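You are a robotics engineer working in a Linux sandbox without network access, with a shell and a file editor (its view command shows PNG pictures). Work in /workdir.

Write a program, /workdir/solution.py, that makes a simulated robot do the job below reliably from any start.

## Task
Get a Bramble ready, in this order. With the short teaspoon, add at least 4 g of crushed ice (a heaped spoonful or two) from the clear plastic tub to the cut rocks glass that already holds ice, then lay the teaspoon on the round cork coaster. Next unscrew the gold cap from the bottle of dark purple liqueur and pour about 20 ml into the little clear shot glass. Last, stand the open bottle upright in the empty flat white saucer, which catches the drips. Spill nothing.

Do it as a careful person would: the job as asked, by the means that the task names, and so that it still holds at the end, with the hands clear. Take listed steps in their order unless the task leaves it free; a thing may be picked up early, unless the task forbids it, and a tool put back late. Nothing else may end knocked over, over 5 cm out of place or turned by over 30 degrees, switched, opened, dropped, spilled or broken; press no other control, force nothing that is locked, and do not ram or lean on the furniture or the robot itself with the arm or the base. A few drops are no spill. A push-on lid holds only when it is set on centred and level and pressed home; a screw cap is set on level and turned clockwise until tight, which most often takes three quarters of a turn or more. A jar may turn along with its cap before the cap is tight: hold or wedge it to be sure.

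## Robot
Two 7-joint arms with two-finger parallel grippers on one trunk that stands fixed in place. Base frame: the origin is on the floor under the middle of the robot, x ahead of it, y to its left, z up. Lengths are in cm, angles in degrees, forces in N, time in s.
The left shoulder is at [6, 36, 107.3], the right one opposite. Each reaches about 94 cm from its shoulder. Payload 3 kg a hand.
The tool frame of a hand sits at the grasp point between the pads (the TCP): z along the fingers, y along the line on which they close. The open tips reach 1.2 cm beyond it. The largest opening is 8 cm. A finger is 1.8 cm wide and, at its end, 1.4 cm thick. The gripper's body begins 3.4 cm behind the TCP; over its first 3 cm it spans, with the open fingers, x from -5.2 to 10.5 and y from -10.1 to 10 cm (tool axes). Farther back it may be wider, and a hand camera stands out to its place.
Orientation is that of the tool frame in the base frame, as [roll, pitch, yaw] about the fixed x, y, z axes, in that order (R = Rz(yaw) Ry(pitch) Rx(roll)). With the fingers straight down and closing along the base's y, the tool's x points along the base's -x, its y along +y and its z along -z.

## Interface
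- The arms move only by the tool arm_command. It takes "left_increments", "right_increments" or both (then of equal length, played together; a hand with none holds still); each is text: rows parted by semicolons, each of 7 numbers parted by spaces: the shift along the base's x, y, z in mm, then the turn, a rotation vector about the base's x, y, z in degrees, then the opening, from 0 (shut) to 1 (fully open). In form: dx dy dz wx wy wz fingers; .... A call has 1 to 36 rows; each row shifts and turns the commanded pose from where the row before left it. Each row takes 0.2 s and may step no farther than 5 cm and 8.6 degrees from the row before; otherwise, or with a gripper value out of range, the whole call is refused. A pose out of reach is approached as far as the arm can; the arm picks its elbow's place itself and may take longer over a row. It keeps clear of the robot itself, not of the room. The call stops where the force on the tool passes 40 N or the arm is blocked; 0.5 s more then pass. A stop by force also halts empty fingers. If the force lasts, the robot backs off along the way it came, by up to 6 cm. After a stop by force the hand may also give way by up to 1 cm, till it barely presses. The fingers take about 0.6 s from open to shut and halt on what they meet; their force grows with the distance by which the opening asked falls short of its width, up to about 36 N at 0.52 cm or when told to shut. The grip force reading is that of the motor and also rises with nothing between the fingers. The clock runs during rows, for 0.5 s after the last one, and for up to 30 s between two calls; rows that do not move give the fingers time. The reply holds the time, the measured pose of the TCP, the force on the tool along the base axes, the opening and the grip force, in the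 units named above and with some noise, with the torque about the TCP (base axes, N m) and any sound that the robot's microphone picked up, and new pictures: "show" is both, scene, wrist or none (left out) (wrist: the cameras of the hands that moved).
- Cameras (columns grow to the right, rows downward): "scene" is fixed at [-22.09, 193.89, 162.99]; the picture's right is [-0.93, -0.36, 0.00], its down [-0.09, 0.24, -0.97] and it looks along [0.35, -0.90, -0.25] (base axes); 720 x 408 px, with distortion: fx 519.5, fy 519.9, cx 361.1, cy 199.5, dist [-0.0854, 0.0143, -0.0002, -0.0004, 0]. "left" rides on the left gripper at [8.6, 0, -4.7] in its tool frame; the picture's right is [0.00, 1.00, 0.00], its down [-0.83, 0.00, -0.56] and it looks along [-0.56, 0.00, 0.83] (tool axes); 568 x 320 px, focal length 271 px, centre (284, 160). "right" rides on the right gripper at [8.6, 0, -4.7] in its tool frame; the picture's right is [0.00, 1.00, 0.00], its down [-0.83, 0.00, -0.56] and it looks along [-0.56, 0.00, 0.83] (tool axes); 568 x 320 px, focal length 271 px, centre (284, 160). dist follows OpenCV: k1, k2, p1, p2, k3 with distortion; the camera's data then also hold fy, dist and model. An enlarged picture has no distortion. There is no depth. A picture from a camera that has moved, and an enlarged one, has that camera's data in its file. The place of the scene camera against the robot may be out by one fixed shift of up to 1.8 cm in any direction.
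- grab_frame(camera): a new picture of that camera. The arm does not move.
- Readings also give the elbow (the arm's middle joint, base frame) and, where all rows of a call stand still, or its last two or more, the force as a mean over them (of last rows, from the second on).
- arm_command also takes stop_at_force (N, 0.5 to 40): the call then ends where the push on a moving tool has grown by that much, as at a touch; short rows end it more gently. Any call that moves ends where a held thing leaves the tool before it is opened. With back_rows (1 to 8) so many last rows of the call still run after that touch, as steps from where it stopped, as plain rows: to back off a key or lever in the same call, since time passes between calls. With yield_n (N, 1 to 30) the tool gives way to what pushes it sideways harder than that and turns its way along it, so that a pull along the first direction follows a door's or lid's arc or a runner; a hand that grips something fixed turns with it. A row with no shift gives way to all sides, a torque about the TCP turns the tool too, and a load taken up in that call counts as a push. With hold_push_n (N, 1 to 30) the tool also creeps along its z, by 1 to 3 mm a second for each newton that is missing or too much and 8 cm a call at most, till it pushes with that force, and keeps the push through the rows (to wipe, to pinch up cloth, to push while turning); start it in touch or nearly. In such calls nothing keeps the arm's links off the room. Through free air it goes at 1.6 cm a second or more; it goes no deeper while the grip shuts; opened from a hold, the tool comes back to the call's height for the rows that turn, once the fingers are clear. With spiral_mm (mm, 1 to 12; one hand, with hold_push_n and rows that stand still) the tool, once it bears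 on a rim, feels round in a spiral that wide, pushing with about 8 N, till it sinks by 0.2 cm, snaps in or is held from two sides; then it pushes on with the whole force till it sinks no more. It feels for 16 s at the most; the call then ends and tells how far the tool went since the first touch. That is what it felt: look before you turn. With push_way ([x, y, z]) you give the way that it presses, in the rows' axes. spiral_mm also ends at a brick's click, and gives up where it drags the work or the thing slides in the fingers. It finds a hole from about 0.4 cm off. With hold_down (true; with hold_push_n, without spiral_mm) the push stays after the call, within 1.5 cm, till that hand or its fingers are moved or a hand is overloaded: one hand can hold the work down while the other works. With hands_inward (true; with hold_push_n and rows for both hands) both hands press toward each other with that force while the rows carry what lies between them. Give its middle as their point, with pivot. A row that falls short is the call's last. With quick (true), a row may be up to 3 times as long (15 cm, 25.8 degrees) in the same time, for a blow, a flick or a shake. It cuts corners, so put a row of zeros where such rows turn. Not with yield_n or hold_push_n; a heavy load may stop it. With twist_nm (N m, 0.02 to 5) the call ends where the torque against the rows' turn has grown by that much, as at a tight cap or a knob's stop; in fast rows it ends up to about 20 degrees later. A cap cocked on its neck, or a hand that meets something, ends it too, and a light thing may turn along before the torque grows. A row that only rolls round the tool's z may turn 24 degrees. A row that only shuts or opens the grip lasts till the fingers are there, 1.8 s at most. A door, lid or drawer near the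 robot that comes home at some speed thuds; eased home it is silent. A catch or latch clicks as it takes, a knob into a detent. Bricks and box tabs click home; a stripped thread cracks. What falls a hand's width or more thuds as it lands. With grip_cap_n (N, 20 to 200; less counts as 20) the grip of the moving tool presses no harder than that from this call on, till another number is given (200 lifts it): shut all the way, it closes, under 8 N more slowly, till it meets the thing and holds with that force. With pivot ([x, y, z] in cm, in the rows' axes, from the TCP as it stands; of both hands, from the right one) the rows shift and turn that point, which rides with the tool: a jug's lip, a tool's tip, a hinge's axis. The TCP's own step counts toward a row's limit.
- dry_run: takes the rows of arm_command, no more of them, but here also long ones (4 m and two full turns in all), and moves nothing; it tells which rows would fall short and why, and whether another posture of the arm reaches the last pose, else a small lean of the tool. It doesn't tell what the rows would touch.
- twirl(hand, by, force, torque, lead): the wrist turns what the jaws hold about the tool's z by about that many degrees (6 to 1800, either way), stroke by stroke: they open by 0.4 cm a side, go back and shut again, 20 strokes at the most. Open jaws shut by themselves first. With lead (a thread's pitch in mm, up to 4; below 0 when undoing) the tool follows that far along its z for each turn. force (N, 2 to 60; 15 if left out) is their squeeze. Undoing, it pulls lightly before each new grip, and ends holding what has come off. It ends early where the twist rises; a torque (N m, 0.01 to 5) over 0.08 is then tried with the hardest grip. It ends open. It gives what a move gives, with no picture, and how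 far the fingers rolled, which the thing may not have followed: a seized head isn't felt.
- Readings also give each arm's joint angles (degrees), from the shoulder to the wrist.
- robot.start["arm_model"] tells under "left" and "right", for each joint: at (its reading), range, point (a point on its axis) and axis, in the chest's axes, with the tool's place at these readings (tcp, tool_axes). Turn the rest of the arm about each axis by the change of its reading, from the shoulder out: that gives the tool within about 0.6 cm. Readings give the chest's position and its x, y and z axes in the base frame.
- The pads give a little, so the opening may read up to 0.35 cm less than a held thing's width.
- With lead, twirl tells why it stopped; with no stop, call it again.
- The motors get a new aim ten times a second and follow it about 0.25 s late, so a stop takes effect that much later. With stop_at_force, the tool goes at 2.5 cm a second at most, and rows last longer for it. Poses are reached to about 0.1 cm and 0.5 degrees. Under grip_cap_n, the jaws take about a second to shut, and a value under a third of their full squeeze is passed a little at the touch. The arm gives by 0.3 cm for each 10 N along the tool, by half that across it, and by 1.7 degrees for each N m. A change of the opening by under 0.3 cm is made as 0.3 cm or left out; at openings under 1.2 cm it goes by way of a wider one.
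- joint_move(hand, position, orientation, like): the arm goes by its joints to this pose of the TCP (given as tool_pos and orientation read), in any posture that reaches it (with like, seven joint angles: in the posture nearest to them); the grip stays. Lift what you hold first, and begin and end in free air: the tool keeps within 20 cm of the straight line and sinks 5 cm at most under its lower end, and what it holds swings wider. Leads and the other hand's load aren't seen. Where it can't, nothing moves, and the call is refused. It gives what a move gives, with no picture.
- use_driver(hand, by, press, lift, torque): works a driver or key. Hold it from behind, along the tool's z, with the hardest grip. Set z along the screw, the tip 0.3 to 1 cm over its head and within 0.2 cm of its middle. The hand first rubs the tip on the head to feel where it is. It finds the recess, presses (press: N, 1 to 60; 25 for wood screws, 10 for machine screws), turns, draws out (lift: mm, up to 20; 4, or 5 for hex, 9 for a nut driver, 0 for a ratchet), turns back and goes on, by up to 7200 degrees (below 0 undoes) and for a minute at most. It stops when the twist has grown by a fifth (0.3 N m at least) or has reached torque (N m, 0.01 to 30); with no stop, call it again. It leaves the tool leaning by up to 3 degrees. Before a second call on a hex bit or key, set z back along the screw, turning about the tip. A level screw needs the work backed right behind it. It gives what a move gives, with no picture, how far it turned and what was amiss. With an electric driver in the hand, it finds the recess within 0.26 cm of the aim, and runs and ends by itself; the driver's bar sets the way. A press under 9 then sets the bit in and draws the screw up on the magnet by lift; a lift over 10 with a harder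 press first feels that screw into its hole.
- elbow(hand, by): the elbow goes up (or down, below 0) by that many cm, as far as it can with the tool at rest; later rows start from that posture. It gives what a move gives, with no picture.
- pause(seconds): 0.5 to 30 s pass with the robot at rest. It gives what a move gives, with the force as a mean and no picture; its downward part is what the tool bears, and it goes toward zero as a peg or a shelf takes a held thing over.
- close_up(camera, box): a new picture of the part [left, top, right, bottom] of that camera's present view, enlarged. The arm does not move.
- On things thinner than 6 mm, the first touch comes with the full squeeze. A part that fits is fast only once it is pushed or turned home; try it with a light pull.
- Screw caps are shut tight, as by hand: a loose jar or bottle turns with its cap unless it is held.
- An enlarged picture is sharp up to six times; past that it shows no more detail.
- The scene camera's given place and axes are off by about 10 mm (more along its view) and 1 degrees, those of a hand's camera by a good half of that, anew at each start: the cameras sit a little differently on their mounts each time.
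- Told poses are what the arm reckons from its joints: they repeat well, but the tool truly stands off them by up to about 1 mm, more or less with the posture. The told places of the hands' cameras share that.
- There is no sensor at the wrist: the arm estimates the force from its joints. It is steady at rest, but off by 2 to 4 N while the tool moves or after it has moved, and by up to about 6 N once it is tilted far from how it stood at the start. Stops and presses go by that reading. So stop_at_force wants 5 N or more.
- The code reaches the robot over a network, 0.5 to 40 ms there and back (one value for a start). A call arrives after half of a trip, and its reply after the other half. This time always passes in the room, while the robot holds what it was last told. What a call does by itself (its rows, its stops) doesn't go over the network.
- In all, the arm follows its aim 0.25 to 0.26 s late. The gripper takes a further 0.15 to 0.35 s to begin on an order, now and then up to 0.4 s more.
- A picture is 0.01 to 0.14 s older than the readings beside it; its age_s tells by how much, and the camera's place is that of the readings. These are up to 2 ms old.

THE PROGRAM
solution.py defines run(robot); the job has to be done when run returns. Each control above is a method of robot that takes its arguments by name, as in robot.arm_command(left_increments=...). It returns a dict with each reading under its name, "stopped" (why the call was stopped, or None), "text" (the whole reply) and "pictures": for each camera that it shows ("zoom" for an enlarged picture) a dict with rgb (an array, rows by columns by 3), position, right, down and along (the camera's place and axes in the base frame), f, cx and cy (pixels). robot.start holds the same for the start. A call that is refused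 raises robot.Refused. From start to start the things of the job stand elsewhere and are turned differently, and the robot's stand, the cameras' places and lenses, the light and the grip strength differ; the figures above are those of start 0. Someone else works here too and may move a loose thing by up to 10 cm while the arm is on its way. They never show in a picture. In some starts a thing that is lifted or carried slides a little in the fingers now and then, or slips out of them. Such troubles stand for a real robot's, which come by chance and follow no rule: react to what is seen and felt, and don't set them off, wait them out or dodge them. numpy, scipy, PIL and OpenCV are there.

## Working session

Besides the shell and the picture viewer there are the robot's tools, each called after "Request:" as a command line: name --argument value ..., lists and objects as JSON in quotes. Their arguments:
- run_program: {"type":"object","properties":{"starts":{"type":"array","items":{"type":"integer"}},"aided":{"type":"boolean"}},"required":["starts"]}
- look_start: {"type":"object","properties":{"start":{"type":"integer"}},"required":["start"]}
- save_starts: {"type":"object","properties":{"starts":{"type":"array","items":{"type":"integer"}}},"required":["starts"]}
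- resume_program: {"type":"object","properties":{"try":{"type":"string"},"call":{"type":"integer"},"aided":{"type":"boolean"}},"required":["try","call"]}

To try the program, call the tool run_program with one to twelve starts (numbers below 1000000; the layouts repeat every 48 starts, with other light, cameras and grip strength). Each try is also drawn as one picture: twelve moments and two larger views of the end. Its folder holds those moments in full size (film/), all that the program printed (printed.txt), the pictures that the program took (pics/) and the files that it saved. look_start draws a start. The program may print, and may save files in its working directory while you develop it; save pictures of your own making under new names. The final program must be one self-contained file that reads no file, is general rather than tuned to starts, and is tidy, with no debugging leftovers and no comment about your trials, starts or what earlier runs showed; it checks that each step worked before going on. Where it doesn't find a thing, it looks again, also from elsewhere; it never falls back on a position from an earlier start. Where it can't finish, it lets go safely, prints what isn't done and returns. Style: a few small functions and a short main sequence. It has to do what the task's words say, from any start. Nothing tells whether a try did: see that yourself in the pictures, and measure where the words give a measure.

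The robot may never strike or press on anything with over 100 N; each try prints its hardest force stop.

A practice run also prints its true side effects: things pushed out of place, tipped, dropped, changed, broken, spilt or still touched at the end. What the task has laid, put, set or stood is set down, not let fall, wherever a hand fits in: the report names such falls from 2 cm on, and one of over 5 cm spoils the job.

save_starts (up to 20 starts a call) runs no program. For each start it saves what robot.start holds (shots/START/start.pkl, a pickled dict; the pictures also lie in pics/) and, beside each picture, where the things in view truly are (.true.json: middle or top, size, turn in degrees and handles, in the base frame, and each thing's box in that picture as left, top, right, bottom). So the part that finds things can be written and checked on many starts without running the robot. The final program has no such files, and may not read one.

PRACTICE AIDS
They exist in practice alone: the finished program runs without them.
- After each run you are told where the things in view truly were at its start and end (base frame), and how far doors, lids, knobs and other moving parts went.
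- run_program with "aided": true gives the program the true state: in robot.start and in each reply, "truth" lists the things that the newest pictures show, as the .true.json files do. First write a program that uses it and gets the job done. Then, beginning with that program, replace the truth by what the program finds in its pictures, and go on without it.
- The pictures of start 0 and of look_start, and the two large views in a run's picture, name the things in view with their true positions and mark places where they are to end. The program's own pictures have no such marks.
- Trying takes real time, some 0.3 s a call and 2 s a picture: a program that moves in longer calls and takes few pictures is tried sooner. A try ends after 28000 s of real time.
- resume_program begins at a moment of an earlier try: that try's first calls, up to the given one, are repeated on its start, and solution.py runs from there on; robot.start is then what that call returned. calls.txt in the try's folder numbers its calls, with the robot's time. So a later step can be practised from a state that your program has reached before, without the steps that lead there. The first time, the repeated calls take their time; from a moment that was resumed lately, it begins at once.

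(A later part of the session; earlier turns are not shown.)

```bash
cd /workdir && cat dev/p2_camera.py dev/p2b_vision.py
```

```text
# ---------------------------------------------------------------- pictures

class Picture:
    """A picture from a hand's camera, and the way from points in the room to its pixels."""

    def __init__(self, arm, data):
        self.arm, (self.tcp, self.tool) = arm, arm.pose
        self.rgb, self.focal, self.middle = data["rgb"], data["f"], np.array([data["cx"], data["cy"]])
        self.told = np.array(data["position"]), np.array([data["right"], data["down"], data["along"]])
        self.in_front = np.concatenate([placed(each.riding()[len(HAND_BALLS):], *each.pose) for each in (arm, arm.other)])

    def camera(self, error=None):
        """The camera's place and axes, corrected for how it truly sits on its mount."""
        error = self.arm.camera_error if error is None else error
        return self.told[0] + self.tool @ error[:3], self.told[1] @ spin(self.tool @ error[3:], 1.0).T

    def pixels(self, points, error=None):
        position, axes = self.camera(error)
        seen = (points - position) @ axes.T
        return self.middle + self.focal * seen[..., :2] / np.maximum(seen[..., 2:], 0.1)

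    def unhidden(self):
        """An image that is 0 where fingers or a load may hide the counter, and 1 elsewhere."""
        (position, axes), image = self.camera(), np.ones(self.rgb.shape[:2], np.float32)
        depths = (self.in_front[:, :3] - position) @ axes[2]
        for pixel, radius, depth in zip(self.pixels(self.in_front[:, :3]), self.in_front[:, 3], depths):
            if depth > radius:
                cv2.circle(image, pixel.astype(int).tolist(), int(1.1 * self.focal * radius / depth), 0, -1)
        return image

    def sample(self, points, image=None):
        """The colours at a grid of points; NaN outside the picture."""
        image = self.rgb.astype(np.float32) if image is None else image
        return cv2.remap(image, self.pixels(points).astype(np.float32), None, cv2.INTER_LINEAR, borderValue=(np.nan,) * 3)


def snapshot(arm):
    return Picture(arm, arm.bar.robot.grab_frame(camera=arm.name)["pictures"][arm.name])


def close_up(arm, point, radius):
    """An enlarged picture of a ball about the point, or None if the point is out of view."""
    lens = arm.bar.robot.start["pictures"][arm.name]
    position, axes = arm.pose
    seen = CAMERA_AXES @ (axes.T @ (point - position) - CAMERA_PLACE)
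    size, scale = np.array(lens["rgb"].shape[1::-1]), lens["f"] / max(seen[2], 0.1)
    middle, reach = (lens["cx"], lens["cy"]) + scale * seen[:2], scale * radius
    if (middle < 0).any() or (middle > size).any():
        return None
    box = [*np.maximum(middle - reach, 0), *np.minimum(middle + reach, size - 1)]
    return Picture(arm, arm.bar.robot.close_up(camera=arm.name, box=[int(side) for side in box])["pictures"]["zoom"])


def grid(centre, first, second, half_sizes, step):
    """Points on a plane, in rows along the first direction and columns along the second."""
    a, b = (np.arange(-round(half / step), round(half / step) + 1) * step for half in half_sizes)
    return centre + a[:, None, None] * first + b[None, :, None] * second


def clear_sight(arm, pose, point, name, others=None):
    """Whether neither a thing nor the other arm hides the point from the camera at this pose of the tool."""
    line = np.column_stack([np.linspace(point, pose[0] + pose[1] @ CAMERA_PLACE, 20), np.linspace(2, 0.5, 20)])
    others = arm.other.balls()[0, :6 + len(HAND_BALLS)] if others is None else others
    tall = [block for block in arm.bar.blocks([name]) if block[2][3] > 2]
    return gaps(line, tall).min() > 0 and (cdist(line[:, :3], others[:, :3]) - others[:, 3] - line[:, 3:]).min() > 0


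def look_at(arm, point, name, distances, downs=(70, 50, 35, 25), avoid=None):
    """Bring the camera to where it has a free view of the point, and not along the heading to avoid."""
    views = [view for view in product(distances, range(0, 360, 30), downs) if clear_sight(arm, view_pose(point, *view), point, name)]
    dislike = [distance / 25 - down / 70 + (avoid is not None and swing(heading, avoid) < 50) for distance, heading, down in views]
    return views[arm.reach([[view_pose(point, *view)] for view in views], dislike)][1]


# ---------------------------------------------------------------- outlines

def ring(radius, height, count=24, half_angle=180):
    return np.array([radius * toward(angle) + height * UP for angle in np.linspace(-half_angle, half_angle, count + 1)])


def bowl(length, width, count, half_angle=160):
    """An egg shape about the middle of the teaspoon's bowl."""
    return [(4.75 + length * x, width * y * (1 - 0.13 * x), 1.1) for x, y, _ in ring(1, 0, count, half_angle)]


def line(start, end, count):
    return np.linspace(start, end, count + 1)


def sides(start, end, count):
    """A straight line and its mirror image on the other side of the x axis."""
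    return [line(start, end, count) * (1, side, 1) for side in (-1, 1)]


def tub_rim(length, width):
    return sides((-7, width, 8.6), (7, width, 8.6), 7) + [line((x, -4.4, 8.6), (x, 4.4, 8.6), 5) for x in (-length, length)]


def outline(edges, blank=(), inside=(), outside=()):
    """A thing's looks as strokes: lines that lie on edges, on none, on its own kind of surface, and beside that.

    The rows are each stroke's x, y and z, its direction, and its weights for edge and for surface.
    """
    return np.float32([(*(a + b) / 2, *(b - a) / 4, *weights)
                       for lines, weights in ((edges, (1, 0)), (blank, (-1, 0)), (inside, (0, 1)), (outside, (0, -1)))
                       for points in map(np.array, lines) for a, b in zip(points, points[1:])]).T


# The corner of an open finger's dark pad in the tool frame, and the edges (y, z) that lie about it.
FINGERTIP = np.array([0.9, 4.96, 0.97])
FINGER_EDGES = [((0, -0.1), (0.06, -1.45))] * 2 + [((0.5, -0.2), (0.56, -1.45)), ((-0.75, 0), (0.4, 0)), ((-0.75, -1.55), (-0.1, -1.55))]

# The x axis of a round thing points to the camera.
ROUND = ("rocks glass", "coaster", "bottle", "neck", "cap", "shot glass", "saucer")
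IN_HAND = ("finger", "empty bowl", "neck", "cap")
OUTLINES = {
    "finger": outline([line((0, *a), (0, *b), 5) for a, b in FINGER_EDGES],
                      inside=[line((0, 0.25, -0.2), (0, 0.3, -1.3), 5)], outside=[line((0, -0.25, -0.2), (0, -0.2, -1.3), 5)]),
    "counter": outline([line((x, -75, z), (x, 30, z), 29) for x, z in ((0, 0), (31.3, 0.5))]),
    "lemon board": outline([line((-8, 0, z), (8, 0, z), 8) for z in (0, 2)] + [line((x, -2, 2), (x, -12, 2), 5) for x in (-9, 9)],
                           inside=[line((-7, y, 2), (7, y, 2), 5) for y in (-1, -8)], outside=[line((-7, 3, 0), (7, 3, 0), 8)]),
    "tub": outline(tub_rim(8.9, 6.3) + tub_rim(8.2, 5.6), inside=sides((-5, 2, 3), (5, 2, 3), 6), outside=[ring(15, 3, 12)]),
    "rocks glass": outline([ring(4.0, 9.6, 28)], inside=[ring(2.2, 2, 10), ring(2.5, 5, 12)], outside=[ring(5.5, 0, 8, 100)]),
    "teaspoon": outline([bowl(2.25, 1.42, 18), *sides((-6.8, 0.33, 0.2), (2, 0.3, 1.3), 7)],
                        blank=sides((-14, 0.33, 0.2), (-8, 0.33, 0.2), 5) + sides((8, 0.33, 0.2), (13, 0.33, 0.2), 3),
                        inside=[*sides((3, 0.4, 1), (6.6, 0.6, 1), 5), line((-6.8, 0, 0.2), (2.5, 0, 1.3), 10)],
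                        outside=[*sides((-9, 1.2, 0), (1, 1.9, 1), 6), bowl(3.9, 3, 12, 125)] * 2),
    "empty bowl": outline([bowl(2.23, 1.405, 30)], blank=[bowl(2.43, 1.6, 24, 150)], outside=[bowl(1.63, 0.91, 8)]),
    "coaster": outline([ring(5.0, 0.6, 28)], inside=[ring(3.8, 0.6, 10)], outside=[ring(6.5, 0.6, 10)]),
    "bottle": outline([*sides((0.9, 2.86, 1), (0.9, 2.86, 12.5), 9), *sides((-0.5, 2.76, 14.2), (-0.26, 1.48, 16.8), 5),
                       ring(2.95, 0.4, 6, 70), ring(1.5, 20.4, 8, 70), ring(1.45, 22.6, 10)],
                      inside=[ring(1.5, 20.4, 4, 70), ring(1.5, 22, 4, 70)]),
    "neck": outline([ring(1.15, 22.3, 16), ring(1.55, 20.4, 20), *sides((0, 1.15, 17.5), (0, 1.15, 22), 5)], inside=[ring(1.45, 20.35, 12, 110)]),
    "cap": outline([ring(1.5, 2, 16), *sides((0, 1.55, 0.2), (0, 1.55, 1.8), 3)], inside=[ring(1.4, 1, 8, 70)]),
    "shot glass": outline([ring(2.35, 6.0), *sides((0, 1.95, 1.3), (0, 2.45, 5.8), 3)]),
    "saucer": outline([ring(6.7, 1.7, 28)], inside=[ring(5.5, 1.5, 10)], outside=[ring(8.2, 1.5, 10)]),
}


def tensor(image, blur):
    """The structure tensor: its two parts that tell an edge's direction, and its strength."""
    dy, dx = np.gradient(cv2.GaussianBlur(np.log(image + np.float32(25)), (0, 0), max(0.6, blur / 2)), axis=(0, 1))
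    return cv2.GaussianBlur(np.dstack([(dx * dx - dy * dy).sum(2), 2 * (dx * dy).sum(2), (dx * dx + dy * dy).sum(2)]), (0, 0), blur)


def sparkle(rgb, _):
    """How much each pixel's surroundings glitter like crushed ice, from 0 to 1."""
    a, b, strength = cv2.split(cv2.GaussianBlur(tensor(rgb, 1.0), (0, 0), 2.5))
    return np.clip((strength - 1.3 * np.hypot(a, b)) / (strength + 0.012) * 1.6, 0, 1)


def steeliness(rgb, blur):
    strength = cv2.GaussianBlur(tensor(rgb, 0.8)[..., 2], (0, 0), blur)
    return strength / (strength + 0.008) * (1 - yellowness(rgb, blur))


def yellowness(rgb, _):
    red, green, blue = cv2.split(np.log(cv2.GaussianBlur(rgb, (0, 0), 1) + np.float32(25)))
    yellow = np.minimum(red, green + 0.2) - blue
    return np.clip((yellow - np.median(yellow)) / 0.25, 0, 1)


def whiteness(rgb, _):
    darkest = cv2.GaussianBlur(rgb, (0, 0), 1).min(2).astype(np.float32)
    return np.clip(darkest / 100 - 1.1, 0, 1)


def lightness(rgb, _):
    return np.clip(np.log(cv2.GaussianBlur(rgb, (0, 0), 1).mean(2, dtype=np.float32) + 25) - 4.3, 0, 1)


SURFACES = {"finger": lightness, "teaspoon": steeliness, "saucer": whiteness,
            **dict.fromkeys(("lemon board", "coaster", "bottle", "neck", "cap"), yellowness)}


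def features(picture, name, blur):
    """Per pixel: the doubled angle of the edge there, about 1 long where it is clear, the thing's surface, and if it counts."""
    edges, surface = tensor(picture.rgb, blur), SURFACES.get(name, sparkle)(picture.rgb, blur)
    layers = np.dstack([edges[..., :2] / (edges[..., 2:] + np.float32(0.003 / blur)), surface, np.ones_like(surface)])
    return layers if name in IN_HAND else layers * picture.unhidden()[..., None]


def agreement(picture, layers, strokes, positions, axes):
    """For each pose of the strokes: the sum of how well they fit the picture, and the weight of those in view."""
    eye, camera = picture.camera()
    lens = np.array([[picture.focal, 0, picture.middle[0]], [0, picture.focal, picture.middle[1]], [0, 0, 1]]) @ camera
    turned = np.float32(lens @ axes).reshape(-1, 3)
    x, y, depth = (turned @ strokes[:3] + np.float32((positions - eye) @ lens.T).reshape(-1, 1)).reshape(len(axes), 3, -1).swapaxes(0, 1)
    dx, dy, dz = (turned @ strokes[3:6]).reshape(len(axes), 3, -1).swapaxes(0, 1)
    x, y = x / np.maximum(depth, 0.1), y / np.maximum(depth, 0.1)
    dx, dy = dx - x * dz, dy - y * dz
    a, b, surface, shown = cv2.split(cv2.remap(layers, x, y, cv2.INTER_LINEAR))
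    return ((a * (dy * dy - dx * dx) - 2 * b * dx * dy) / (dx * dx + dy * dy + 1e-9) @ strokes[6] + surface @ strokes[7],
            shown @ np.maximum(strokes[6:], 0).sum(0))


def match(pictures, name, pose_at, spans, steps):
    """The parameters within the spans at which a thing's outline fits the pictures best, and how well (0 to 1).

    The first step is in cm. Each round searches a finer grid about the best of the round before.
    """
    best, spans, steps, strokes = np.zeros((1, len(spans))), np.array(spans, float), np.array(steps, float), OUTLINES[name]
    for keep in (30, 2, 1):
        offsets = np.stack(np.meshgrid(*[np.arange(-n, n + 1) for n in np.round(spans / steps)]), -1).reshape(-1, 1, len(steps))
        tried = (best + offsets * steps).reshape(-1, len(steps))
        total = np.zeros((2, len(tried)))
        for picture in pictures:
            positions, axes = pose_at(tried)
            to_eye = picture.camera()[0] - positions
            if name in ROUND:
                axes = axes @ spin(UP, bearing((to_eye[:, None] @ axes)[:, 0].T))
            blur = 0.5 * steps[0] * picture.focal / np.linalg.norm(to_eye, axis=1).mean()
            layers = features(picture, name, max(0.8, blur))
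            for first in range(0, len(tried), 2000):
                total[:, first:first + 2000] += agreement(picture, layers, strokes, positions[first:first + 2000], axes[first:first + 2000])
        score = total[0] / np.maximum(total[1], 0.6 * np.maximum(strokes[6:], 0).sum() * min(len(pictures), 3))
        best, spans, steps = tried[np.argsort(-score)[:keep]], 0.67 * steps * (spans > 0), steps / 3
    return best[0], score.max()


def locate(pictures, name, around, spans, turn=180, step=0.6, height=0.0):
    """The place of a thing within the spans along and across the yaw of a place, and how well it fits."""
    def pose_at(params):
        return over(around, height) + params[:, :2] @ spin(UP, around[2]).T[:2], spin(UP, around[2] + params[:, 2])

    lever = np.abs(OUTLINES[name][:2, OUTLINES[name][6] > 0]).max()
    turn = 0 if name in ROUND else min(turn, 90) if name == "tub" else turn
    best, score = match(pictures, name, pose_at, (*spans, turn), (step, step, 75 * step / lever))
    return (*pose_at(best[None])[0][0, :2], around[2] + best[2]), score


def shifted(pictures, name, position, axes, spans, step):
    """Where an outline truly is that is expected at this pose, within the spans along its axes, and how well it fits."""
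    shift, score = match(pictures, name, lambda params: (position + params @ axes.T, np.tile(axes, (len(params), 1, 1))), spans, [step] * 3)
    return position + axes @ shift, score


def refit(holder, picture, name, slide, spans):
    """Allow for a load that has slid along a direction of its own and pivoted between the pads, if that is to be seen."""
    def pose_at(params):
        tool = holder.pose[1] @ spin((0, 1, 0), params[:, 1])
        offsets = holder.hold[0] + params[:, :1] * (holder.hold[1] @ slide) + params[:, 2:] * (0, 1, 0)
        return holder.pose[0] + (tool @ offsets[..., None])[..., 0], tool @ holder.hold[1]

    best, score = match([picture], name, pose_at, (*spans, 0.1), (0.15, spans[1] / 10, 0.1))
    if score > 0.35:
        holder.note_load(holder.held, *(part[0] for part in pose_at(best[None])))
    return score > 0.35


def calibrate(bar, pictures, landmarks):
    """Work out how the cameras sit on their mounts, so that all pictures agree on the fingertips and the landmarks."""
    sightings = []
    for picture, side in product(pictures, (-1, 1)):
        tip = picture.tcp + picture.tool @ (FINGERTIP * (1, side, 1))
        found, _ = shifted([picture], "finger", tip, picture.tool * (1, side, 1), (0, 1.8, 1.8), 0.1)
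        sightings.append((picture, -1, tip, picture.pixels(found)))
    for (index, (name, place, height)), picture in product(enumerate(landmarks), pictures):
        found, score = locate([picture], name, place, (2.5, 2.5), turn=0, step=0.5, height=height)
        level = height + OUTLINES[name][2, 0]
        if score > 0.5:
            sightings.append((picture, index, over(place, level), picture.pixels(over(found, level))))

    def misses(values):
        errors, shifts = dict(zip(bar.arms, values[:12].reshape(2, 6))), np.pad(values[12:].reshape(-1, 2), ((0, 1), (0, 1)))
        return np.concatenate([picture.pixels(point + shifts[index], errors[picture.arm]) - pixel
                               for picture, index, point, pixel in sightings] + [values[:12]])

    fitted = least_squares(misses, np.zeros(12 + 2 * len(landmarks)), loss="soft_l1", f_scale=0.6).x
    for arm, error in zip(bar.arms, fitted[:12].reshape(2, 6)):
        arm.camera_error = error
```

```bash
cd /workdir && cat dev/p2c_looks.py
```

```text
# ---------------------------------------------------------------- finding things

CLEARLY, FAINTLY = 0.5, 0.42
UNSEEN = ("unseen", (0, 0, 0), (300, 300, 0, SHAPES["bottle"][3]))


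def overview(arm, point, heading):
    """A picture of the counter about the point, from well above and along about this heading."""
    views = list(product((44, 54, 66), (0, -15, 15, -35, 35), (62, 50, 40)))
    arm.reach([[view_pose(point, distance, heading + turn, down)] for distance, turn, down in views],
              [distance / 25 + abs(turn) / 30 - down / 30 for distance, turn, down in views])
    return snapshot(arm)


def find_counter(bar):
    """Find the tub, and the counter's front edge before it; returns the pictures that show them."""
    pictures = [snapshot(arm) for arm in bar.arms]
    for heading, arm in product((0, -35, 35, None), bar.arms):
        tub, score = locate(pictures, "tub", (62, 0, 0), (30, 66), step=1.2)
        if score > FAINTLY:
            inward = min(tub[2] - 90, tub[2] + 90, key=lambda way: swing(way, bearing(tub)))
            bar.edge, _ = locate(pictures, "counter", (*(over(tub) - 23 * toward(inward))[:2], inward), (7, 0), turn=25, step=0.8)
            bar.places["tub"] = tub
            return pictures
        if heading is None:
            raise Setback("the tub is not to be found")
        pictures = [pictures[-1], overview(arm, over(arm.shoulder / 2 + 62 * toward(heading)), heading)]


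def survey(bar):
    """Look the counter over with both cameras, and note where everything stands."""
    bar.places, bar.clutter = {}, [UNSEEN]
    pictures = find_counter(bar)
    bar.fence(-200, 200)
    bar.clutter.append(UNSEEN)
    for arm, views in zip(bar.arms, (((20, -70), (8, 0), (5, 70)), ((35, 70), (50, 0), (66, -60)))):
        for along, turn in views:
            with suppress(Setback):
                pictures.append(overview(arm, bar.spot(along, 14), bar.edge[2] + turn))
        arm.park()

    def search(name):
        return locate(pictures, name, (*bar.spot(25, 17)[:2], bar.edge[2]), (17, 60), step=0.9)

    landmarks = [(name, search(name)[0], 0) for name in ("coaster", "saucer", "shot glass")]
    calibrate(bar, pictures, landmarks + [("tub", bar.places["tub"], 0), ("cap", search("bottle")[0], 20.6)])
    bar.edge, _ = locate(pictures, "counter", bar.edge, (3, 0), turn=5)
    found = {name: search(name) for name in ("rocks glass", "coaster", "bottle", "shot glass", "saucer")}
    found["tub"] = locate(pictures, "tub", bar.places["tub"], (3, 3), turn=10)
    bar.places = {name: place for name, (place, _) in found.items()}
    bar.places["teaspoon"] = (*bar.spot(3, 7)[:2], 0)
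    alongs = [bar.along_and_depth(place)[0] for place in bar.places.values()]
    board, score = locate(pictures, "lemon board", (*bar.spot(max(alongs) + 30, 13)[:2], bar.edge[2]), (6, 24), turn=5)
    bar.fence(min(alongs) - 25, bar.along_and_depth(board)[0] - 1 if score > CLEARLY else max(alongs) + 9)
    for name in [name for name, (_, score) in found.items() if score < CLEARLY] + ["teaspoon"]:
        find(bar, name)


def sight(picture, name, around=None):
    """Look for a thing about a place, or its last one, and note where it is; returns whether it was seen."""
    places, least = picture.arm.bar.places, FAINTLY - 0.07 * (name == "teaspoon")
    place, score = locate([picture], name, around or places[name], (1.5, 1.5), turn=8)
    if score < 0.62:
        rival, rival_score = locate([picture], name, around or places[name], (13, 13))
        if rival_score > max(score, least) + 0.07:
            place, score = rival, rival_score
    if score > least:
        places[name] = place
    return score > least


def find(bar, name, arm=None):
    """The place of a thing: as this arm sees it, else from nearby, else from a sweep along the counter."""
    if arm and sight(snapshot(arm), name):
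        return bar.places[name]
    last, heading = bar.places[name], None
    sweep = [(*bar.spot(bar.along_and_depth(last)[0] + shift, 14)[:2], last[2]) for shift in (0, -20, 20, -40, 40)]
    for guess, distances in [(last, (28, 38, 52, 66, 85))] + [(guess, (42, 60, 85)) for guess in [last, last, *sweep]]:
        point = over(guess, SHAPES[name][3] / 2)
        for arm in sorted((arm for arm in bar.arms if not arm.held), key=lambda arm: apart(arm.shoulder, point)):
            with suppress(Setback):
                heading = look_at(arm, point, name, distances, avoid=heading)
                if sight(snapshot(arm), name, guess):
                    return bar.places[name]
                break
    raise Setback(f"the {name} is not to be found")


# ---------------------------------------------------------------- measuring

BOWL = np.array([4.65, 0.0, 1.2])
WALL_HEIGHTS = np.arange(0.4, 5.4, 0.04)


def ice_sites(arm):
    """Points on the ice in the tub's own axes, with their heights from two pictures taken side by side."""
    look_at(arm, over(arm.bar.places["tub"], 4), "tub", distances=(26, 32), downs=(80, 70))
    tub = find(arm.bar, "tub", arm)
    pictures, (position, axes) = [close_up(arm, over(tub, 5), 11)], arm.pose
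    arm.follow([(position + 5 * axes[:, 1], axes)])
    pictures.append(close_up(arm, over(tub, 5), 11))
    if None in pictures:
        raise Setback("the tub is out of view")
    heights, likeness = np.arange(1, 8, 0.2), []
    for height in heights:
        plane = grid(over(tub, height), toward(tub[2]), toward(tub[2] + 90), (8, 5.5), 0.1)
        a, b = (np.nan_to_num(picture.sample(plane).mean(2)) for picture in pictures)
        a, b = (image - cv2.GaussianBlur(image, (0, 0), 4) for image in (a, b))
        ab, aa, bb = cv2.split(cv2.GaussianBlur(np.dstack([a * b, a * a, b * b]), (0, 0), 7))
        likeness.append(ab / np.sqrt(aa * bb + 1))
    relief = heights[np.argmax(likeness, 0)]
    return [np.array([x, y, np.median(relief[70 + 10 * x:91 + 10 * x, 47 + 10 * y:64 + 10 * y])])
            for x, y in product((-4, -3, -2, 0, 2, 3, 4), (-2, 0, 2))]


def spoonfuls(arm):
    """How much the teaspoon's bowl glitters; a heap of ice adds about 1."""
    picture, (position, axes) = snapshot(arm), arm.load_pose
    return np.nanmean(picture.sample(grid(position + axes @ BOWL, *axes.T[:2], (1.4, 0.8), 0.1), sparkle(picture.rgb, 0))) / 0.45


def wall_brightness(arm, glass):
    """The log brightness of the shot glass's near wall, in rows from the bottom up."""
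    picture = close_up(arm, over(glass, 5), 6.5)
    around = ring(1, 0, 80, 80) @ spin(UP, bearing(picture.camera()[0] - over(glass))).T
    wall = np.array([over(glass, height) + (1.95 + 0.108 * height) * around for height in WALL_HEIGHTS])
    return np.log(picture.sample(wall).mean(2) + 10) - np.log(np.median(picture.rgb) + 10)


def dark_depth(darkening):
    """The height of the band in which the wall has grown dark nearly all the way round."""
    total = np.cumsum(np.clip(darkening, 0, 0.44) - 0.22, 0)
    gain = total - np.minimum.accumulate(total)
    top, dark = gain.argmax(0), gain.max(0) > 0.9
    bottom = np.where(np.arange(len(total))[:, None] <= top, total, np.inf).argmin(0)
    return np.percentile((WALL_HEIGHTS[top] - WALL_HEIGHTS[bottom])[dark], 12) if dark.mean() > 0.5 else 0.0


def millilitres(depth):
    return np.pi * depth * (1.6 + 0.065 * depth) ** 2
```

```bash
cd /workdir && cat dev/p3_job.py
```

```text
# ---------------------------------------------------------------- picking and placing

def approach(arm, name, paths_for, dislike=0.0, skip=(), looks=1, gently=False):
    """Follow the best path to a thing through its first poses and look from each, as it may be moved.

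    Returns the path's index and the path, fitted to where the thing is now.
    """
    confirmed = False
    for _ in range(5):
        expected = arm.bar.places[name]
        index = (arm.glide if gently else arm.reach)(paths_for(expected), dislike, skip)
        path = paths_for(expected)[index]
        for stage in range(looks):
            if stage:
                arm.follow([path[stage]], pace=2.0)
            seen, place = sight(snapshot(arm), name), arm.bar.places[name]
            if not (seen or confirmed) or apart(place, expected) > 1.2 or swing(place[2], expected[2]) > 6:
                break
            path = paths_for(place)[index]
        else:
            return index, path
        if stage:
            arm.follow(path[stage - 1::-1], pace=2.0)
        confirmed = not seen and apart(find(arm.bar, name), expected) < 1.2
        if not seen and not arm.other.held:
            arm.other.park()
    raise Setback(f"the {name} does not stay in one place")


def close_on(arm, name, widths):
    arm.grip(0.0)
    if not widths[0] < arm.read("width") < widths[1]:
        arm.grip(min(1.0, widths[1] / 8 + 0.2))
        raise Setback(f"the fingers missed the {name}")


def set_down(arm, pose, opening):
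    """Lower the load to this pose of the tool, feel for the touch, and let go."""
    arm.follow([raised(pose, 1.5)], pace=2.0)
    for force in (5, 8, 12):
        rows = int((arm.pose[0][2] - pose[0][2] + 0.7) / 0.12) + 1
        if not arm.play([(0, 0, -1.2, 0, 0, 0)] * rows, stop_at_force=force) or arm.pose[0][2] < pose[0][2] + 0.35:
            break
    if arm.pose[0][2] > pose[0][2] + 1.0:
        raise Setback(f"something is in the way of the {arm.held}")
    arm.forget_load()
    arm.grip(opening)


def put_aside(arm, poses, dislike, opening):
    """Put the load down at the easiest of these poses of the tool."""
    set_down(arm, poses[arm.reach([[raised(pose, 12), pose] for pose in poses], dislike)], opening)
    arm.rise()


# ---------------------------------------------------------------- the ice

# Holds on the teaspoon: how far from its middle toward the bowl, the hand's turn and lean, and a cost.
WORKING_HOLDS = [(along, 0, lean, abs(along + 2.3) / 3 + abs(lean - 36) / 40) for along in (-2.3, -1.5, -3.2) for lean in (36, 25)]
SHIFTING_HOLDS = [(along, turn, lean, cost + abs(lean - 15) / 100) for along, cost in ((1.0, 3), (-2.3, 3), (-5, 3.3), (4.65, 3.6))
                  for turn in (0, 180) for lean in (-10, 0, 15, 30, 40)]
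HANDLE_FLAT = 0.3

# A stroke through the ice: the bowl's advance, its height over the ice and its pitch.
STROKE = [(-3.5, 1.1, 40), (-1.5, -1.6, 40), (0, -2.4, 33), (0.6, -1.8, 25), (0.6, 0.6, 20)]
SHALLOWEST_ICE = 4.4


def spoon_grasp(place, hold):
    along, turn, lean, _ = hold
    return over(place, 1.4 + abs(lean) / 130) + along * toward(place[2]), tool_axes(place[2] + turn, lean)


def bowl_at(arm, point, heading, pitch):
    return arm.carrying(point, spin(UP, heading) @ spin((0, 1, 0), pitch), BOWL)


def spoon_landing(arm, place, height, pitch):
    """The tool's pose that brings the teaspoon to rest at a place, on its bowl first if it is pitched."""
    return bowl_at(arm, over(place, height) + spin(UP, place[2]) @ BOWL, place[2], pitch)


def put_spoon_aside(arm):
    """Lay the teaspoon nearby, where there is room to take its handle for scooping."""
    bar, here, places = arm.bar, arm.load_place, []
    for spot, yaw in product(bar.free_spots(here, 30, 2.5), here[2] + np.arange(0, 360, 20)):
        place, ends = (*spot[:2], yaw), [spot + side * 7 * toward(yaw) for side in (-1, 1)]
        spoon = np.array([(*point, 1.5) for point in np.linspace(*ends, 7)])
        hand = placed(HAND_BALLS, *spoon_grasp(place, WORKING_HOLDS[0]))
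        if (min(bar.along_and_depth(end)[1] for end in ends) > 2.5 and gaps(spoon, bar.blocks()).min() > 1.5
                and gaps(hand, bar.blocks()).min() > 2.2):
            places.append(place)
    options = list(product(places, (0, 18)))
    put_aside(arm, [spoon_landing(arm, place, 0, pitch) for place, pitch in options],
              [apart(place, here) / 30 + swing(place[2], here[2]) / 400 + pitch / 9 for place, pitch in options], 0.3 + arm.read("width") / 8)


def take_spoon(arm):
    """Take the teaspoon by its handle; where the hand has no room for that, first lay it elsewhere."""
    holds = WORKING_HOLDS + SHIFTING_HOLDS

    def grasps(place):
        return [[raised(pose, 13), raised(pose, 5), pose] for pose in (spoon_grasp(place, hold) for hold in holds)]

    for _ in range(3):
        arm.grip(0.6)
        index, (*_, grasp) = approach(arm, "teaspoon", grasps, [hold[3] for hold in holds], skip=["teaspoon"], looks=2)
        place, by_bowl = arm.bar.places["teaspoon"], holds[index][0] > 3
        arm.grip(0.6 if by_bowl else 0.35)
        with suppress(Setback):
            arm.follow([grasp], pace=0.5, stop_at_force=10)
        close_on(arm, "teaspoon", (2.2, 3.2) if by_bowl else (0.1, 1.3))
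        arm.note_load("teaspoon", over(place), spin(UP, place[2]))
        arm.follow([raised(grasp, 13)], pace=2.0)
        if index < len(WORKING_HOLDS):
            return
        put_spoon_aside(arm)
    raise Setback("there is no room to take the teaspoon's handle")


def check_spoon(arm):
    """Hold the empty teaspoon over the bare counter, to see how it sits in the fingers now."""
    if arm.read("width") < HANDLE_FLAT:
        raise Setback("the teaspoon has turned on edge")
    position, axes = arm.load_pose
    here = position + axes @ BOWL
    options = list(product(arm.bar.free_spots(here, 25, 6), (0, -40, 40)))
    with suppress(Setback):
        arm.glide([[bowl_at(arm, over(spot, 13.5), bearing(axes[:, 0]) + turn, 0)] for spot, turn in options],
                  [apart(spot, here) / 20 + abs(turn) / 100 for spot, turn in options], pace=4.0)
    refit(arm, snapshot(arm), "empty bowl", (1, 0, 0.15), (2.0, 20))


def scoop(arm, sites):
    """Fill the spoon at the best of the sites: points on the ice, in the tub's own axes. Returns that site."""
    options = list(product([site for site in sites if site[2] > SHALLOWEST_ICE - 1], (0, 180), (0, -20, 20), (0, 8)))

    def strokes(tub):
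        paths = []
        for site, way, slant, steeper in options:
            point, heading = over(tub) + spin(UP, tub[2]) @ np.maximum(site, (-9, -9, SHALLOWEST_ICE)), tub[2] + way + slant
            lifted = over(point + 0.6 * toward(heading), 13)
            paths.append([bowl_at(arm, over(point - 3.5 * toward(heading), 18), heading, 10),
                          bowl_at(arm, over(point - 3.5 * toward(heading), 13), heading, 40)]
                         + [bowl_at(arm, point + s * toward(heading) + z * UP, heading, pitch + steeper) for s, z, pitch in STROKE]
                         + [bowl_at(arm, lifted - 2 * UP, heading, 20), bowl_at(arm, lifted, heading, 0)])
        return paths

    dislike = [-site[2] / 2 + abs(slant) / 100 + steeper / 10 for site, _, slant, steeper in options]
    index, path = approach(arm, "tub", strokes, dislike, looks=2)
    arm.follow(path[2:3], pace=2.0)
    with suppress(Setback):
        arm.follow(path[3:-2], pace=0.5, stop_at_force=15)
    arm.follow(path[-2:], pace=1.0)
    return options[index][0]


def tip_into_glass(arm):
    """Empty the spoon into the rocks glass; returns how many spoonfuls went in."""
    turns = list(product(range(-240, 241, 30), range(-60, 61, 20)))
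    position, axes = arm.load_pose

    def tips(glass):
        halfway, heading = over((position + axes @ BOWL + over(glass)) / 2, 13.5), bearing(axes[:, 0])
        return [[bowl_at(arm, halfway, heading + before / 2, 0)]
                + [bowl_at(arm, over(glass, height), heading + before + during * pitch / 86, pitch)
                   for height, pitch in ((13.5, 0), (12.7, 40), (12.8, 86))] for before, during in turns]

    _, path = approach(arm, "rocks glass", tips, np.abs(turns).sum(1) / 900, gently=True)
    load = spoonfuls(arm)
    arm.follow(path[1:], pace=1.5)
    arm.act("pause", seconds=0.7)
    arm.follow(path[2:0:-1])
    return max(0.0, load - spoonfuls(arm))


def add_ice(bar):
    arm = bar.arm_for("teaspoon", bar.places["tub"])
    if not arm.held:
        arm.other.park()
        bar.ice_sites = ice_sites(arm)
        take_spoon(arm)
    for _ in range(3):
        check_spoon(arm)
        taken = scoop(arm, bar.ice_sites)
        bar.ice_sites = [site - UP * (apart(site, taken) < 2.5) for site in bar.ice_sites]
        bar.spoonfuls += tip_into_glass(arm)
        if bar.spoonfuls > 1.5:
            return
    raise Setback("the spoon brings up too little ice")


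def lay_spoon(bar):
    arm = bar.arm_for("teaspoon", bar.places["tub"])
    if not arm.held:
        take_spoon(arm)
    check_spoon(arm)
    options = list(product(range(0, 360, 20), (0, 9, 18)))

    def landings(coaster):
        poses = [spoon_landing(arm, (*(over(coaster) - 0.6 * toward(heading))[:2], heading), 0.5, pitch) for heading, pitch in options]
        return [[raised(pose, 13), raised(pose, 4), pose] for pose in poses]

    _, (above, _, landing) = approach(arm, "coaster", landings, [pitch / 9 for _, pitch in options], skip=["coaster"], looks=2)
    set_down(arm, landing, 0.35)
    arm.follow([above])
    if apart(find(bar, "teaspoon", arm), find(bar, "coaster", arm)) > 2.5:
        raise Setback("the teaspoon is not on the coaster")
    arm.park()


# ---------------------------------------------------------------- the liqueur

MEASURE = 20.0
LIP = np.array([0.0, 0.0, 22.3])
CARRY_HEIGHT = 11.5


def take_bottle(bar):
    """Take the bottle round its body from the side, unless it is held already; returns the arm that holds it."""
    arm = bar.arm_for("bottle", np.add(bar.places.get("bottle", 0), bar.places["saucer"]) / 2)
    options = list(product(range(0, 360, 15), (9.3, 10.5)))

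    def grasps(place):
        return [[(over(place, height + up) - back * toward(heading), tool_axes(heading, 88))
                 for back, up in ((9.3, 9), (5.3, 6), (2.8, 5), (0.3, 0))] for heading, height in options]

    if not arm.held:
        arm.other.park()
        arm.grip(1.0)
        index, path = approach(arm, "bottle", grasps, [(height - 9.3) / 4 for _, height in options], skip=["bottle"], looks=3)
        arm.follow(path[-1:], pace=0.7, stop_at_force=12)
        close_on(arm, "bottle", (5.4, 6.3))
        arm.note_load("bottle", over(bar.places["bottle"]), spin(UP, options[index][0]))
    return arm


def upright(arm, point, heading):
    return arm.carrying(point, spin(UP, heading))


def carry_bottle(arm, spots, dislike, skip=()):
    """Carry the bottle upright to above the easiest of these spots; returns the tool's pose down there."""
    here, paths, costs = arm.load_place, [], []
    for (spot, cost), height, turn, early in product(zip(spots, dislike), (3.5, 7.5, CARRY_HEIGHT), range(-160, 161, 20), (0, 0.6)):
        paths.append([upright(arm, over(here, height), here[2] + early * turn),
                      upright(arm, over(spot, height), here[2] + turn), upright(arm, over(spot, 0.5), here[2] + turn)])
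        costs.append(cost + height / 30 + abs(turn) / 400 + early / 3)
    return raised(paths[arm.glide(paths, costs, skip)][2], -0.5)


def carry_bottle_aside(arm, near):
    spots = sorted(arm.bar.free_spots(near, 40, 5), key=lambda spot: apart(spot, near))[:30:3]
    return carry_bottle(arm, spots, np.linspace(0, 0.6, len(spots)))


def release_bottle(arm, landing):
    set_down(arm, landing, 1.0)
    position, axes = arm.pose
    arm.follow([(position - back * toward(bearing(axes[:, 2])) + up * UP, axes) for back, up in ((2.5, 2), (6, 4), (9, 9))], pace=1.5)


def reach_for_cap(helper):
    """Bring the open fingers round the cap, after a look at it from two sides."""
    holder = helper.other
    options = list(product(range(0, 360, 30), (-70, 70)))

    def descents(cap):
        return [[(cap + up * UP, tool_axes(heading + share * turn, 0)) for up, share in ((10, 1), (10, 0), (1.5, 0))] for heading, turn in options]

    expected = holder.load_pose[0] + 20.6 * holder.load_pose[1][:, 2]
    helper.grip(0.7)
    index = helper.reach(descents(expected), others=holder.balls()[0, :-len(LOAD_BALLS["bottle"])])
    first = snapshot(helper)
    helper.follow(descents(expected)[index][1:2])
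    cap, score = shifted([first, snapshot(helper)], "cap", expected, np.eye(3), (1.6, 1.6, 2), 0.2)
    if score < CLEARLY:
        raise Setback("the cap is not to be seen")
    holder.note_load("bottle", holder.load_pose[0] + cap - expected, holder.load_pose[1])
    helper.follow(descents(cap)[index][1:2])
    helper.follow(descents(cap)[index][2:], pace=0.5, stop_at_force=10)


def uncap(bar):
    """One hand holds the bottle just clear of the counter, and the other unscrews the cap."""
    holder = take_bottle(bar)
    helper, here = holder.other, holder.load_place
    spots = sorted((spot for spot in bar.free_spots(here, 60, 5) if apart(spot, helper.shoulder) < 64), key=lambda spot: apart(spot, here))[:30:3]
    between = over((holder.shoulder + helper.shoulder) / 2 + (45, 0, 0))
    holder.follow([raised(carry_bottle(holder, [*spots, between], [*np.linspace(0, 0.6, len(spots)), 3]), 0.6)], pace=1.5)
    reach_for_cap(helper)
    with suppress(Setback):
        for _ in range(3):
            helper.act("twirl", hand=helper.name, by=-720, force=30, torque=1.5, lead=-3)
            if 2.5 < helper.read("width") < 3.25:
                helper.opening = 0.0
                helper.follow([raised(helper.pose, 4)], pace=0.6, stop_at_force=12)
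                helper.note_load("cap", helper.pose[0] - 1.5 * UP, spin(UP, bearing(helper.pose[1][:, 0])))
                return
    helper.grip(0.7)
    raise Setback("the cap does not come off")


def put_cap_aside(arm):
    spots = [spot for spot in arm.bar.free_spots(arm.pose[0], 45, 4) if apart(spot, arm.bar.places["shot glass"]) > 12]
    options = list(product(spots, ((180, 0), (120, 0), (240, 0), (0, 20))))
    put_aside(arm, [(over(spot, 1.5 + lean / 40), tool_axes(bearing(spot - arm.shoulder) + turn, lean)) for spot, (turn, lean) in options],
              [(apart(spot, arm.shoulder) + apart(spot, arm.pose[0]) + lean) / 40 for spot, (_, lean) in options], 0.6)


def put_cap_away(bar):
    for arm in bar.arms:
        if arm.held == "cap":
            try:
                put_cap_aside(arm)
            except Setback:
                arm.park()
                if arm.other.held:
                    carry_bottle_aside(arm.other, bar.places["saucer"])
                raise
            arm.park()


def pouring_pose(arm, glass, way, tilt, lift=0.0):
    """The tool's pose for a way to pour: the neck's heading, the hand's turn from it, and spare height."""
    heading, turn, spare = way
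    sine, cosine = np.sin(np.radians(tilt)), np.cos(np.radians(tilt))
    lip = over(glass, max(8.4, 2.4 + 22.3 * cosine + 3 * sine) + spare + lift) - toward(heading) * (0.3 + max(0, 60 - tilt) / 5)
    return arm.carrying(lip, spin(toward(heading + 90), tilt) @ spin(UP, heading + turn), LIP)


def plan_pour(holder, glass):
    """A way to pour for which the other hand's camera can see the glass: the way, its path and that view."""
    watcher, centre, here = holder.other, over(glass, 3.5), holder.load_place
    ways = list(product(range(0, 360, 15), range(-45, 46, 15), (0, 1.5)))
    paths = [[upright(holder, over(here, CARRY_HEIGHT), here[2])]
             + [pouring_pose(holder, glass, way, tilt, lift) for tilt, lift in ((0, 9), (30, 5), (60, 1), (75, 0), (95, 0))]
             for way in ways]
    across = bearing(watcher.shoulder - holder.shoulder)
    dislike = np.array([abs(turn) / 100 + lift / 4 + swing(heading, across) / 250 for heading, turn, lift in ways])
    for plan in holder.straight_way(paths, dislike):
        heading, others = ways[plan[0]][0], holder.balls(plan[1][-3:]).reshape(-1, 4)
        views = [view for view in product((22, 30, 42), range(0, 360, 15), (15, 25, 35))
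                 if swing(view[1], heading) > 50 and clear_sight(watcher, view_pose(centre, *view), centre, "shot glass", others[:6])]
        awkward = [abs(swing(way, heading) - 100) / 100 + distance / 60 + down / 60 for distance, way, down in views]
        look = watcher.plan([[view_pose(centre, *view)] for view in views], awkward, others=others)
        if look:
            return ways[plan[0]], paths[plan[0]], view_pose(centre, *views[look[0]])
    raise Setback("there is no room to pour")


def trickle(holder, watcher, glass, way, tilt):
    """Tilt the bottle on little by little while the level rises, and tilt it back at the measure."""
    bar, settled = holder.bar, False
    brightness, depth = wall_brightness(watcher, glass), bar.depth_poured
    while tilt < 94:
        darkening, before = brightness - wall_brightness(watcher, glass), millilitres(bar.depth_poured)
        bar.depth_poured = depth + dark_depth(darkening)
        volume = millilitres(bar.depth_poured)
        if settled and volume > MEASURE - 2.5:
            return
        settled = volume + 0.7 * (volume - before) > MEASURE - 1
        step = -5 if settled else 0 if volume - before > 1.5 else 0.2 if (darkening > 0.35).mean() > 0.003 else 0.5
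        if holder.play(holder.legs([pouring_pose(holder, glass, way, tilt + step)], pouring_pose(holder, glass, way, tilt))):
            raise Setback("the bottle has met something")
        if settled:
            holder.act("pause", seconds=1.0)
        tilt += step
    raise Setback("the level in the shot glass does not rise")


def pour(bar):
    holder = take_bottle(bar)
    watcher, glass = holder.other, find(bar, "shot glass")
    watcher.park()
    way, path, view = plan_pour(holder, glass)
    holder.follow(path[:4] + [pouring_pose(holder, glass, way, 70)], pace=2.0)
    try:
        watcher.reach([[view]])
        picture = snapshot(watcher)
        if not sight(picture, "shot glass") or apart(bar.places["shot glass"], glass) > 2.2:
            raise Setback("the shot glass is not under the bottle")
        bar.places["shot glass"] = glass
        refit(holder, picture, "neck", UP, (2.5, 10))
        holder.follow([pouring_pose(holder, glass, way, 74)], pace=1.0)
        trickle(holder, watcher, glass, way, 74)
    finally:
        holder.follow([pouring_pose(holder, glass, way, 70)], pace=2.0)
        watcher.park()
        holder.follow(path[3:0:-1], pace=2.0)


def stand_bottle(bar):
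    holder = take_bottle(bar)
    expected = bar.places["saucer"]
    position, axes = carry_bottle(holder, [expected], [0], skip=["saucer"])
    moved = over(find(bar, "saucer")) - over(expected)
    if np.linalg.norm(moved) > 1.5:
        raise Setback("the saucer has been moved")
    release_bottle(holder, (position + moved + 0.6 * UP, axes))
    if apart(find(bar, "bottle", holder), find(bar, "saucer", holder.other)) > 2.5:
        raise Setback("the bottle is not in the saucer")
    for arm in bar.arms:
        arm.park()


# ---------------------------------------------------------------- the job

STEPS = {
    "looking the counter over": survey,
    "adding the ice": add_ice,
    "laying the teaspoon on the coaster": lay_spoon,
    "unscrewing the cap": uncap,
    "putting the cap down": put_cap_away,
    "pouring the liqueur": pour,
    "standing the bottle in the saucer": stand_bottle,
}


def recover(bar):
    """After a setback: clear the empty hands away, and look for whatever has slipped out of them."""
    for arm in bar.arms:
        name = arm.held
        if name and arm.read("width") < 0.07:
            arm.forget_load()
        elif name == "teaspoon" and (arm.read("width") < HANDLE_FLAT or spoonfuls(arm) < 0.8):
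            put_spoon_aside(arm)
        if not arm.held:
            arm.park()
            if name:
                find(bar, name)


def persist(bar, step):
    """Try a step a few times; returns whether it was done."""
    for attempt in range(5):
        try:
            if attempt:
                recover(bar)
            step(bar)
            return True
        except Setback as setback:
            print(f"Setback: {setback}.")
    return False


def let_go(bar):
    """Put down whatever the hands hold, and clear them away."""
    for arm in sorted(bar.arms, key=lambda arm: arm.held == "bottle"):
        with suppress(Setback):
            if arm.held == "bottle":
                release_bottle(arm, carry_bottle_aside(arm, arm.load_place))
            elif arm.held:
                (put_cap_aside if arm.held == "cap" else put_spoon_aside)(arm)
            arm.park()


def run(robot):
    bar = Bar(robot)
    for done, step in enumerate(STEPS.values()):
        if not persist(bar, step):
            let_go(bar)
            print("Not done:", ", ".join(list(STEPS)[done:]) + ".")
            return
    print(f"Done: the ice is in, and {millilitres(bar.depth_poured):.0f} ml are poured.")
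```

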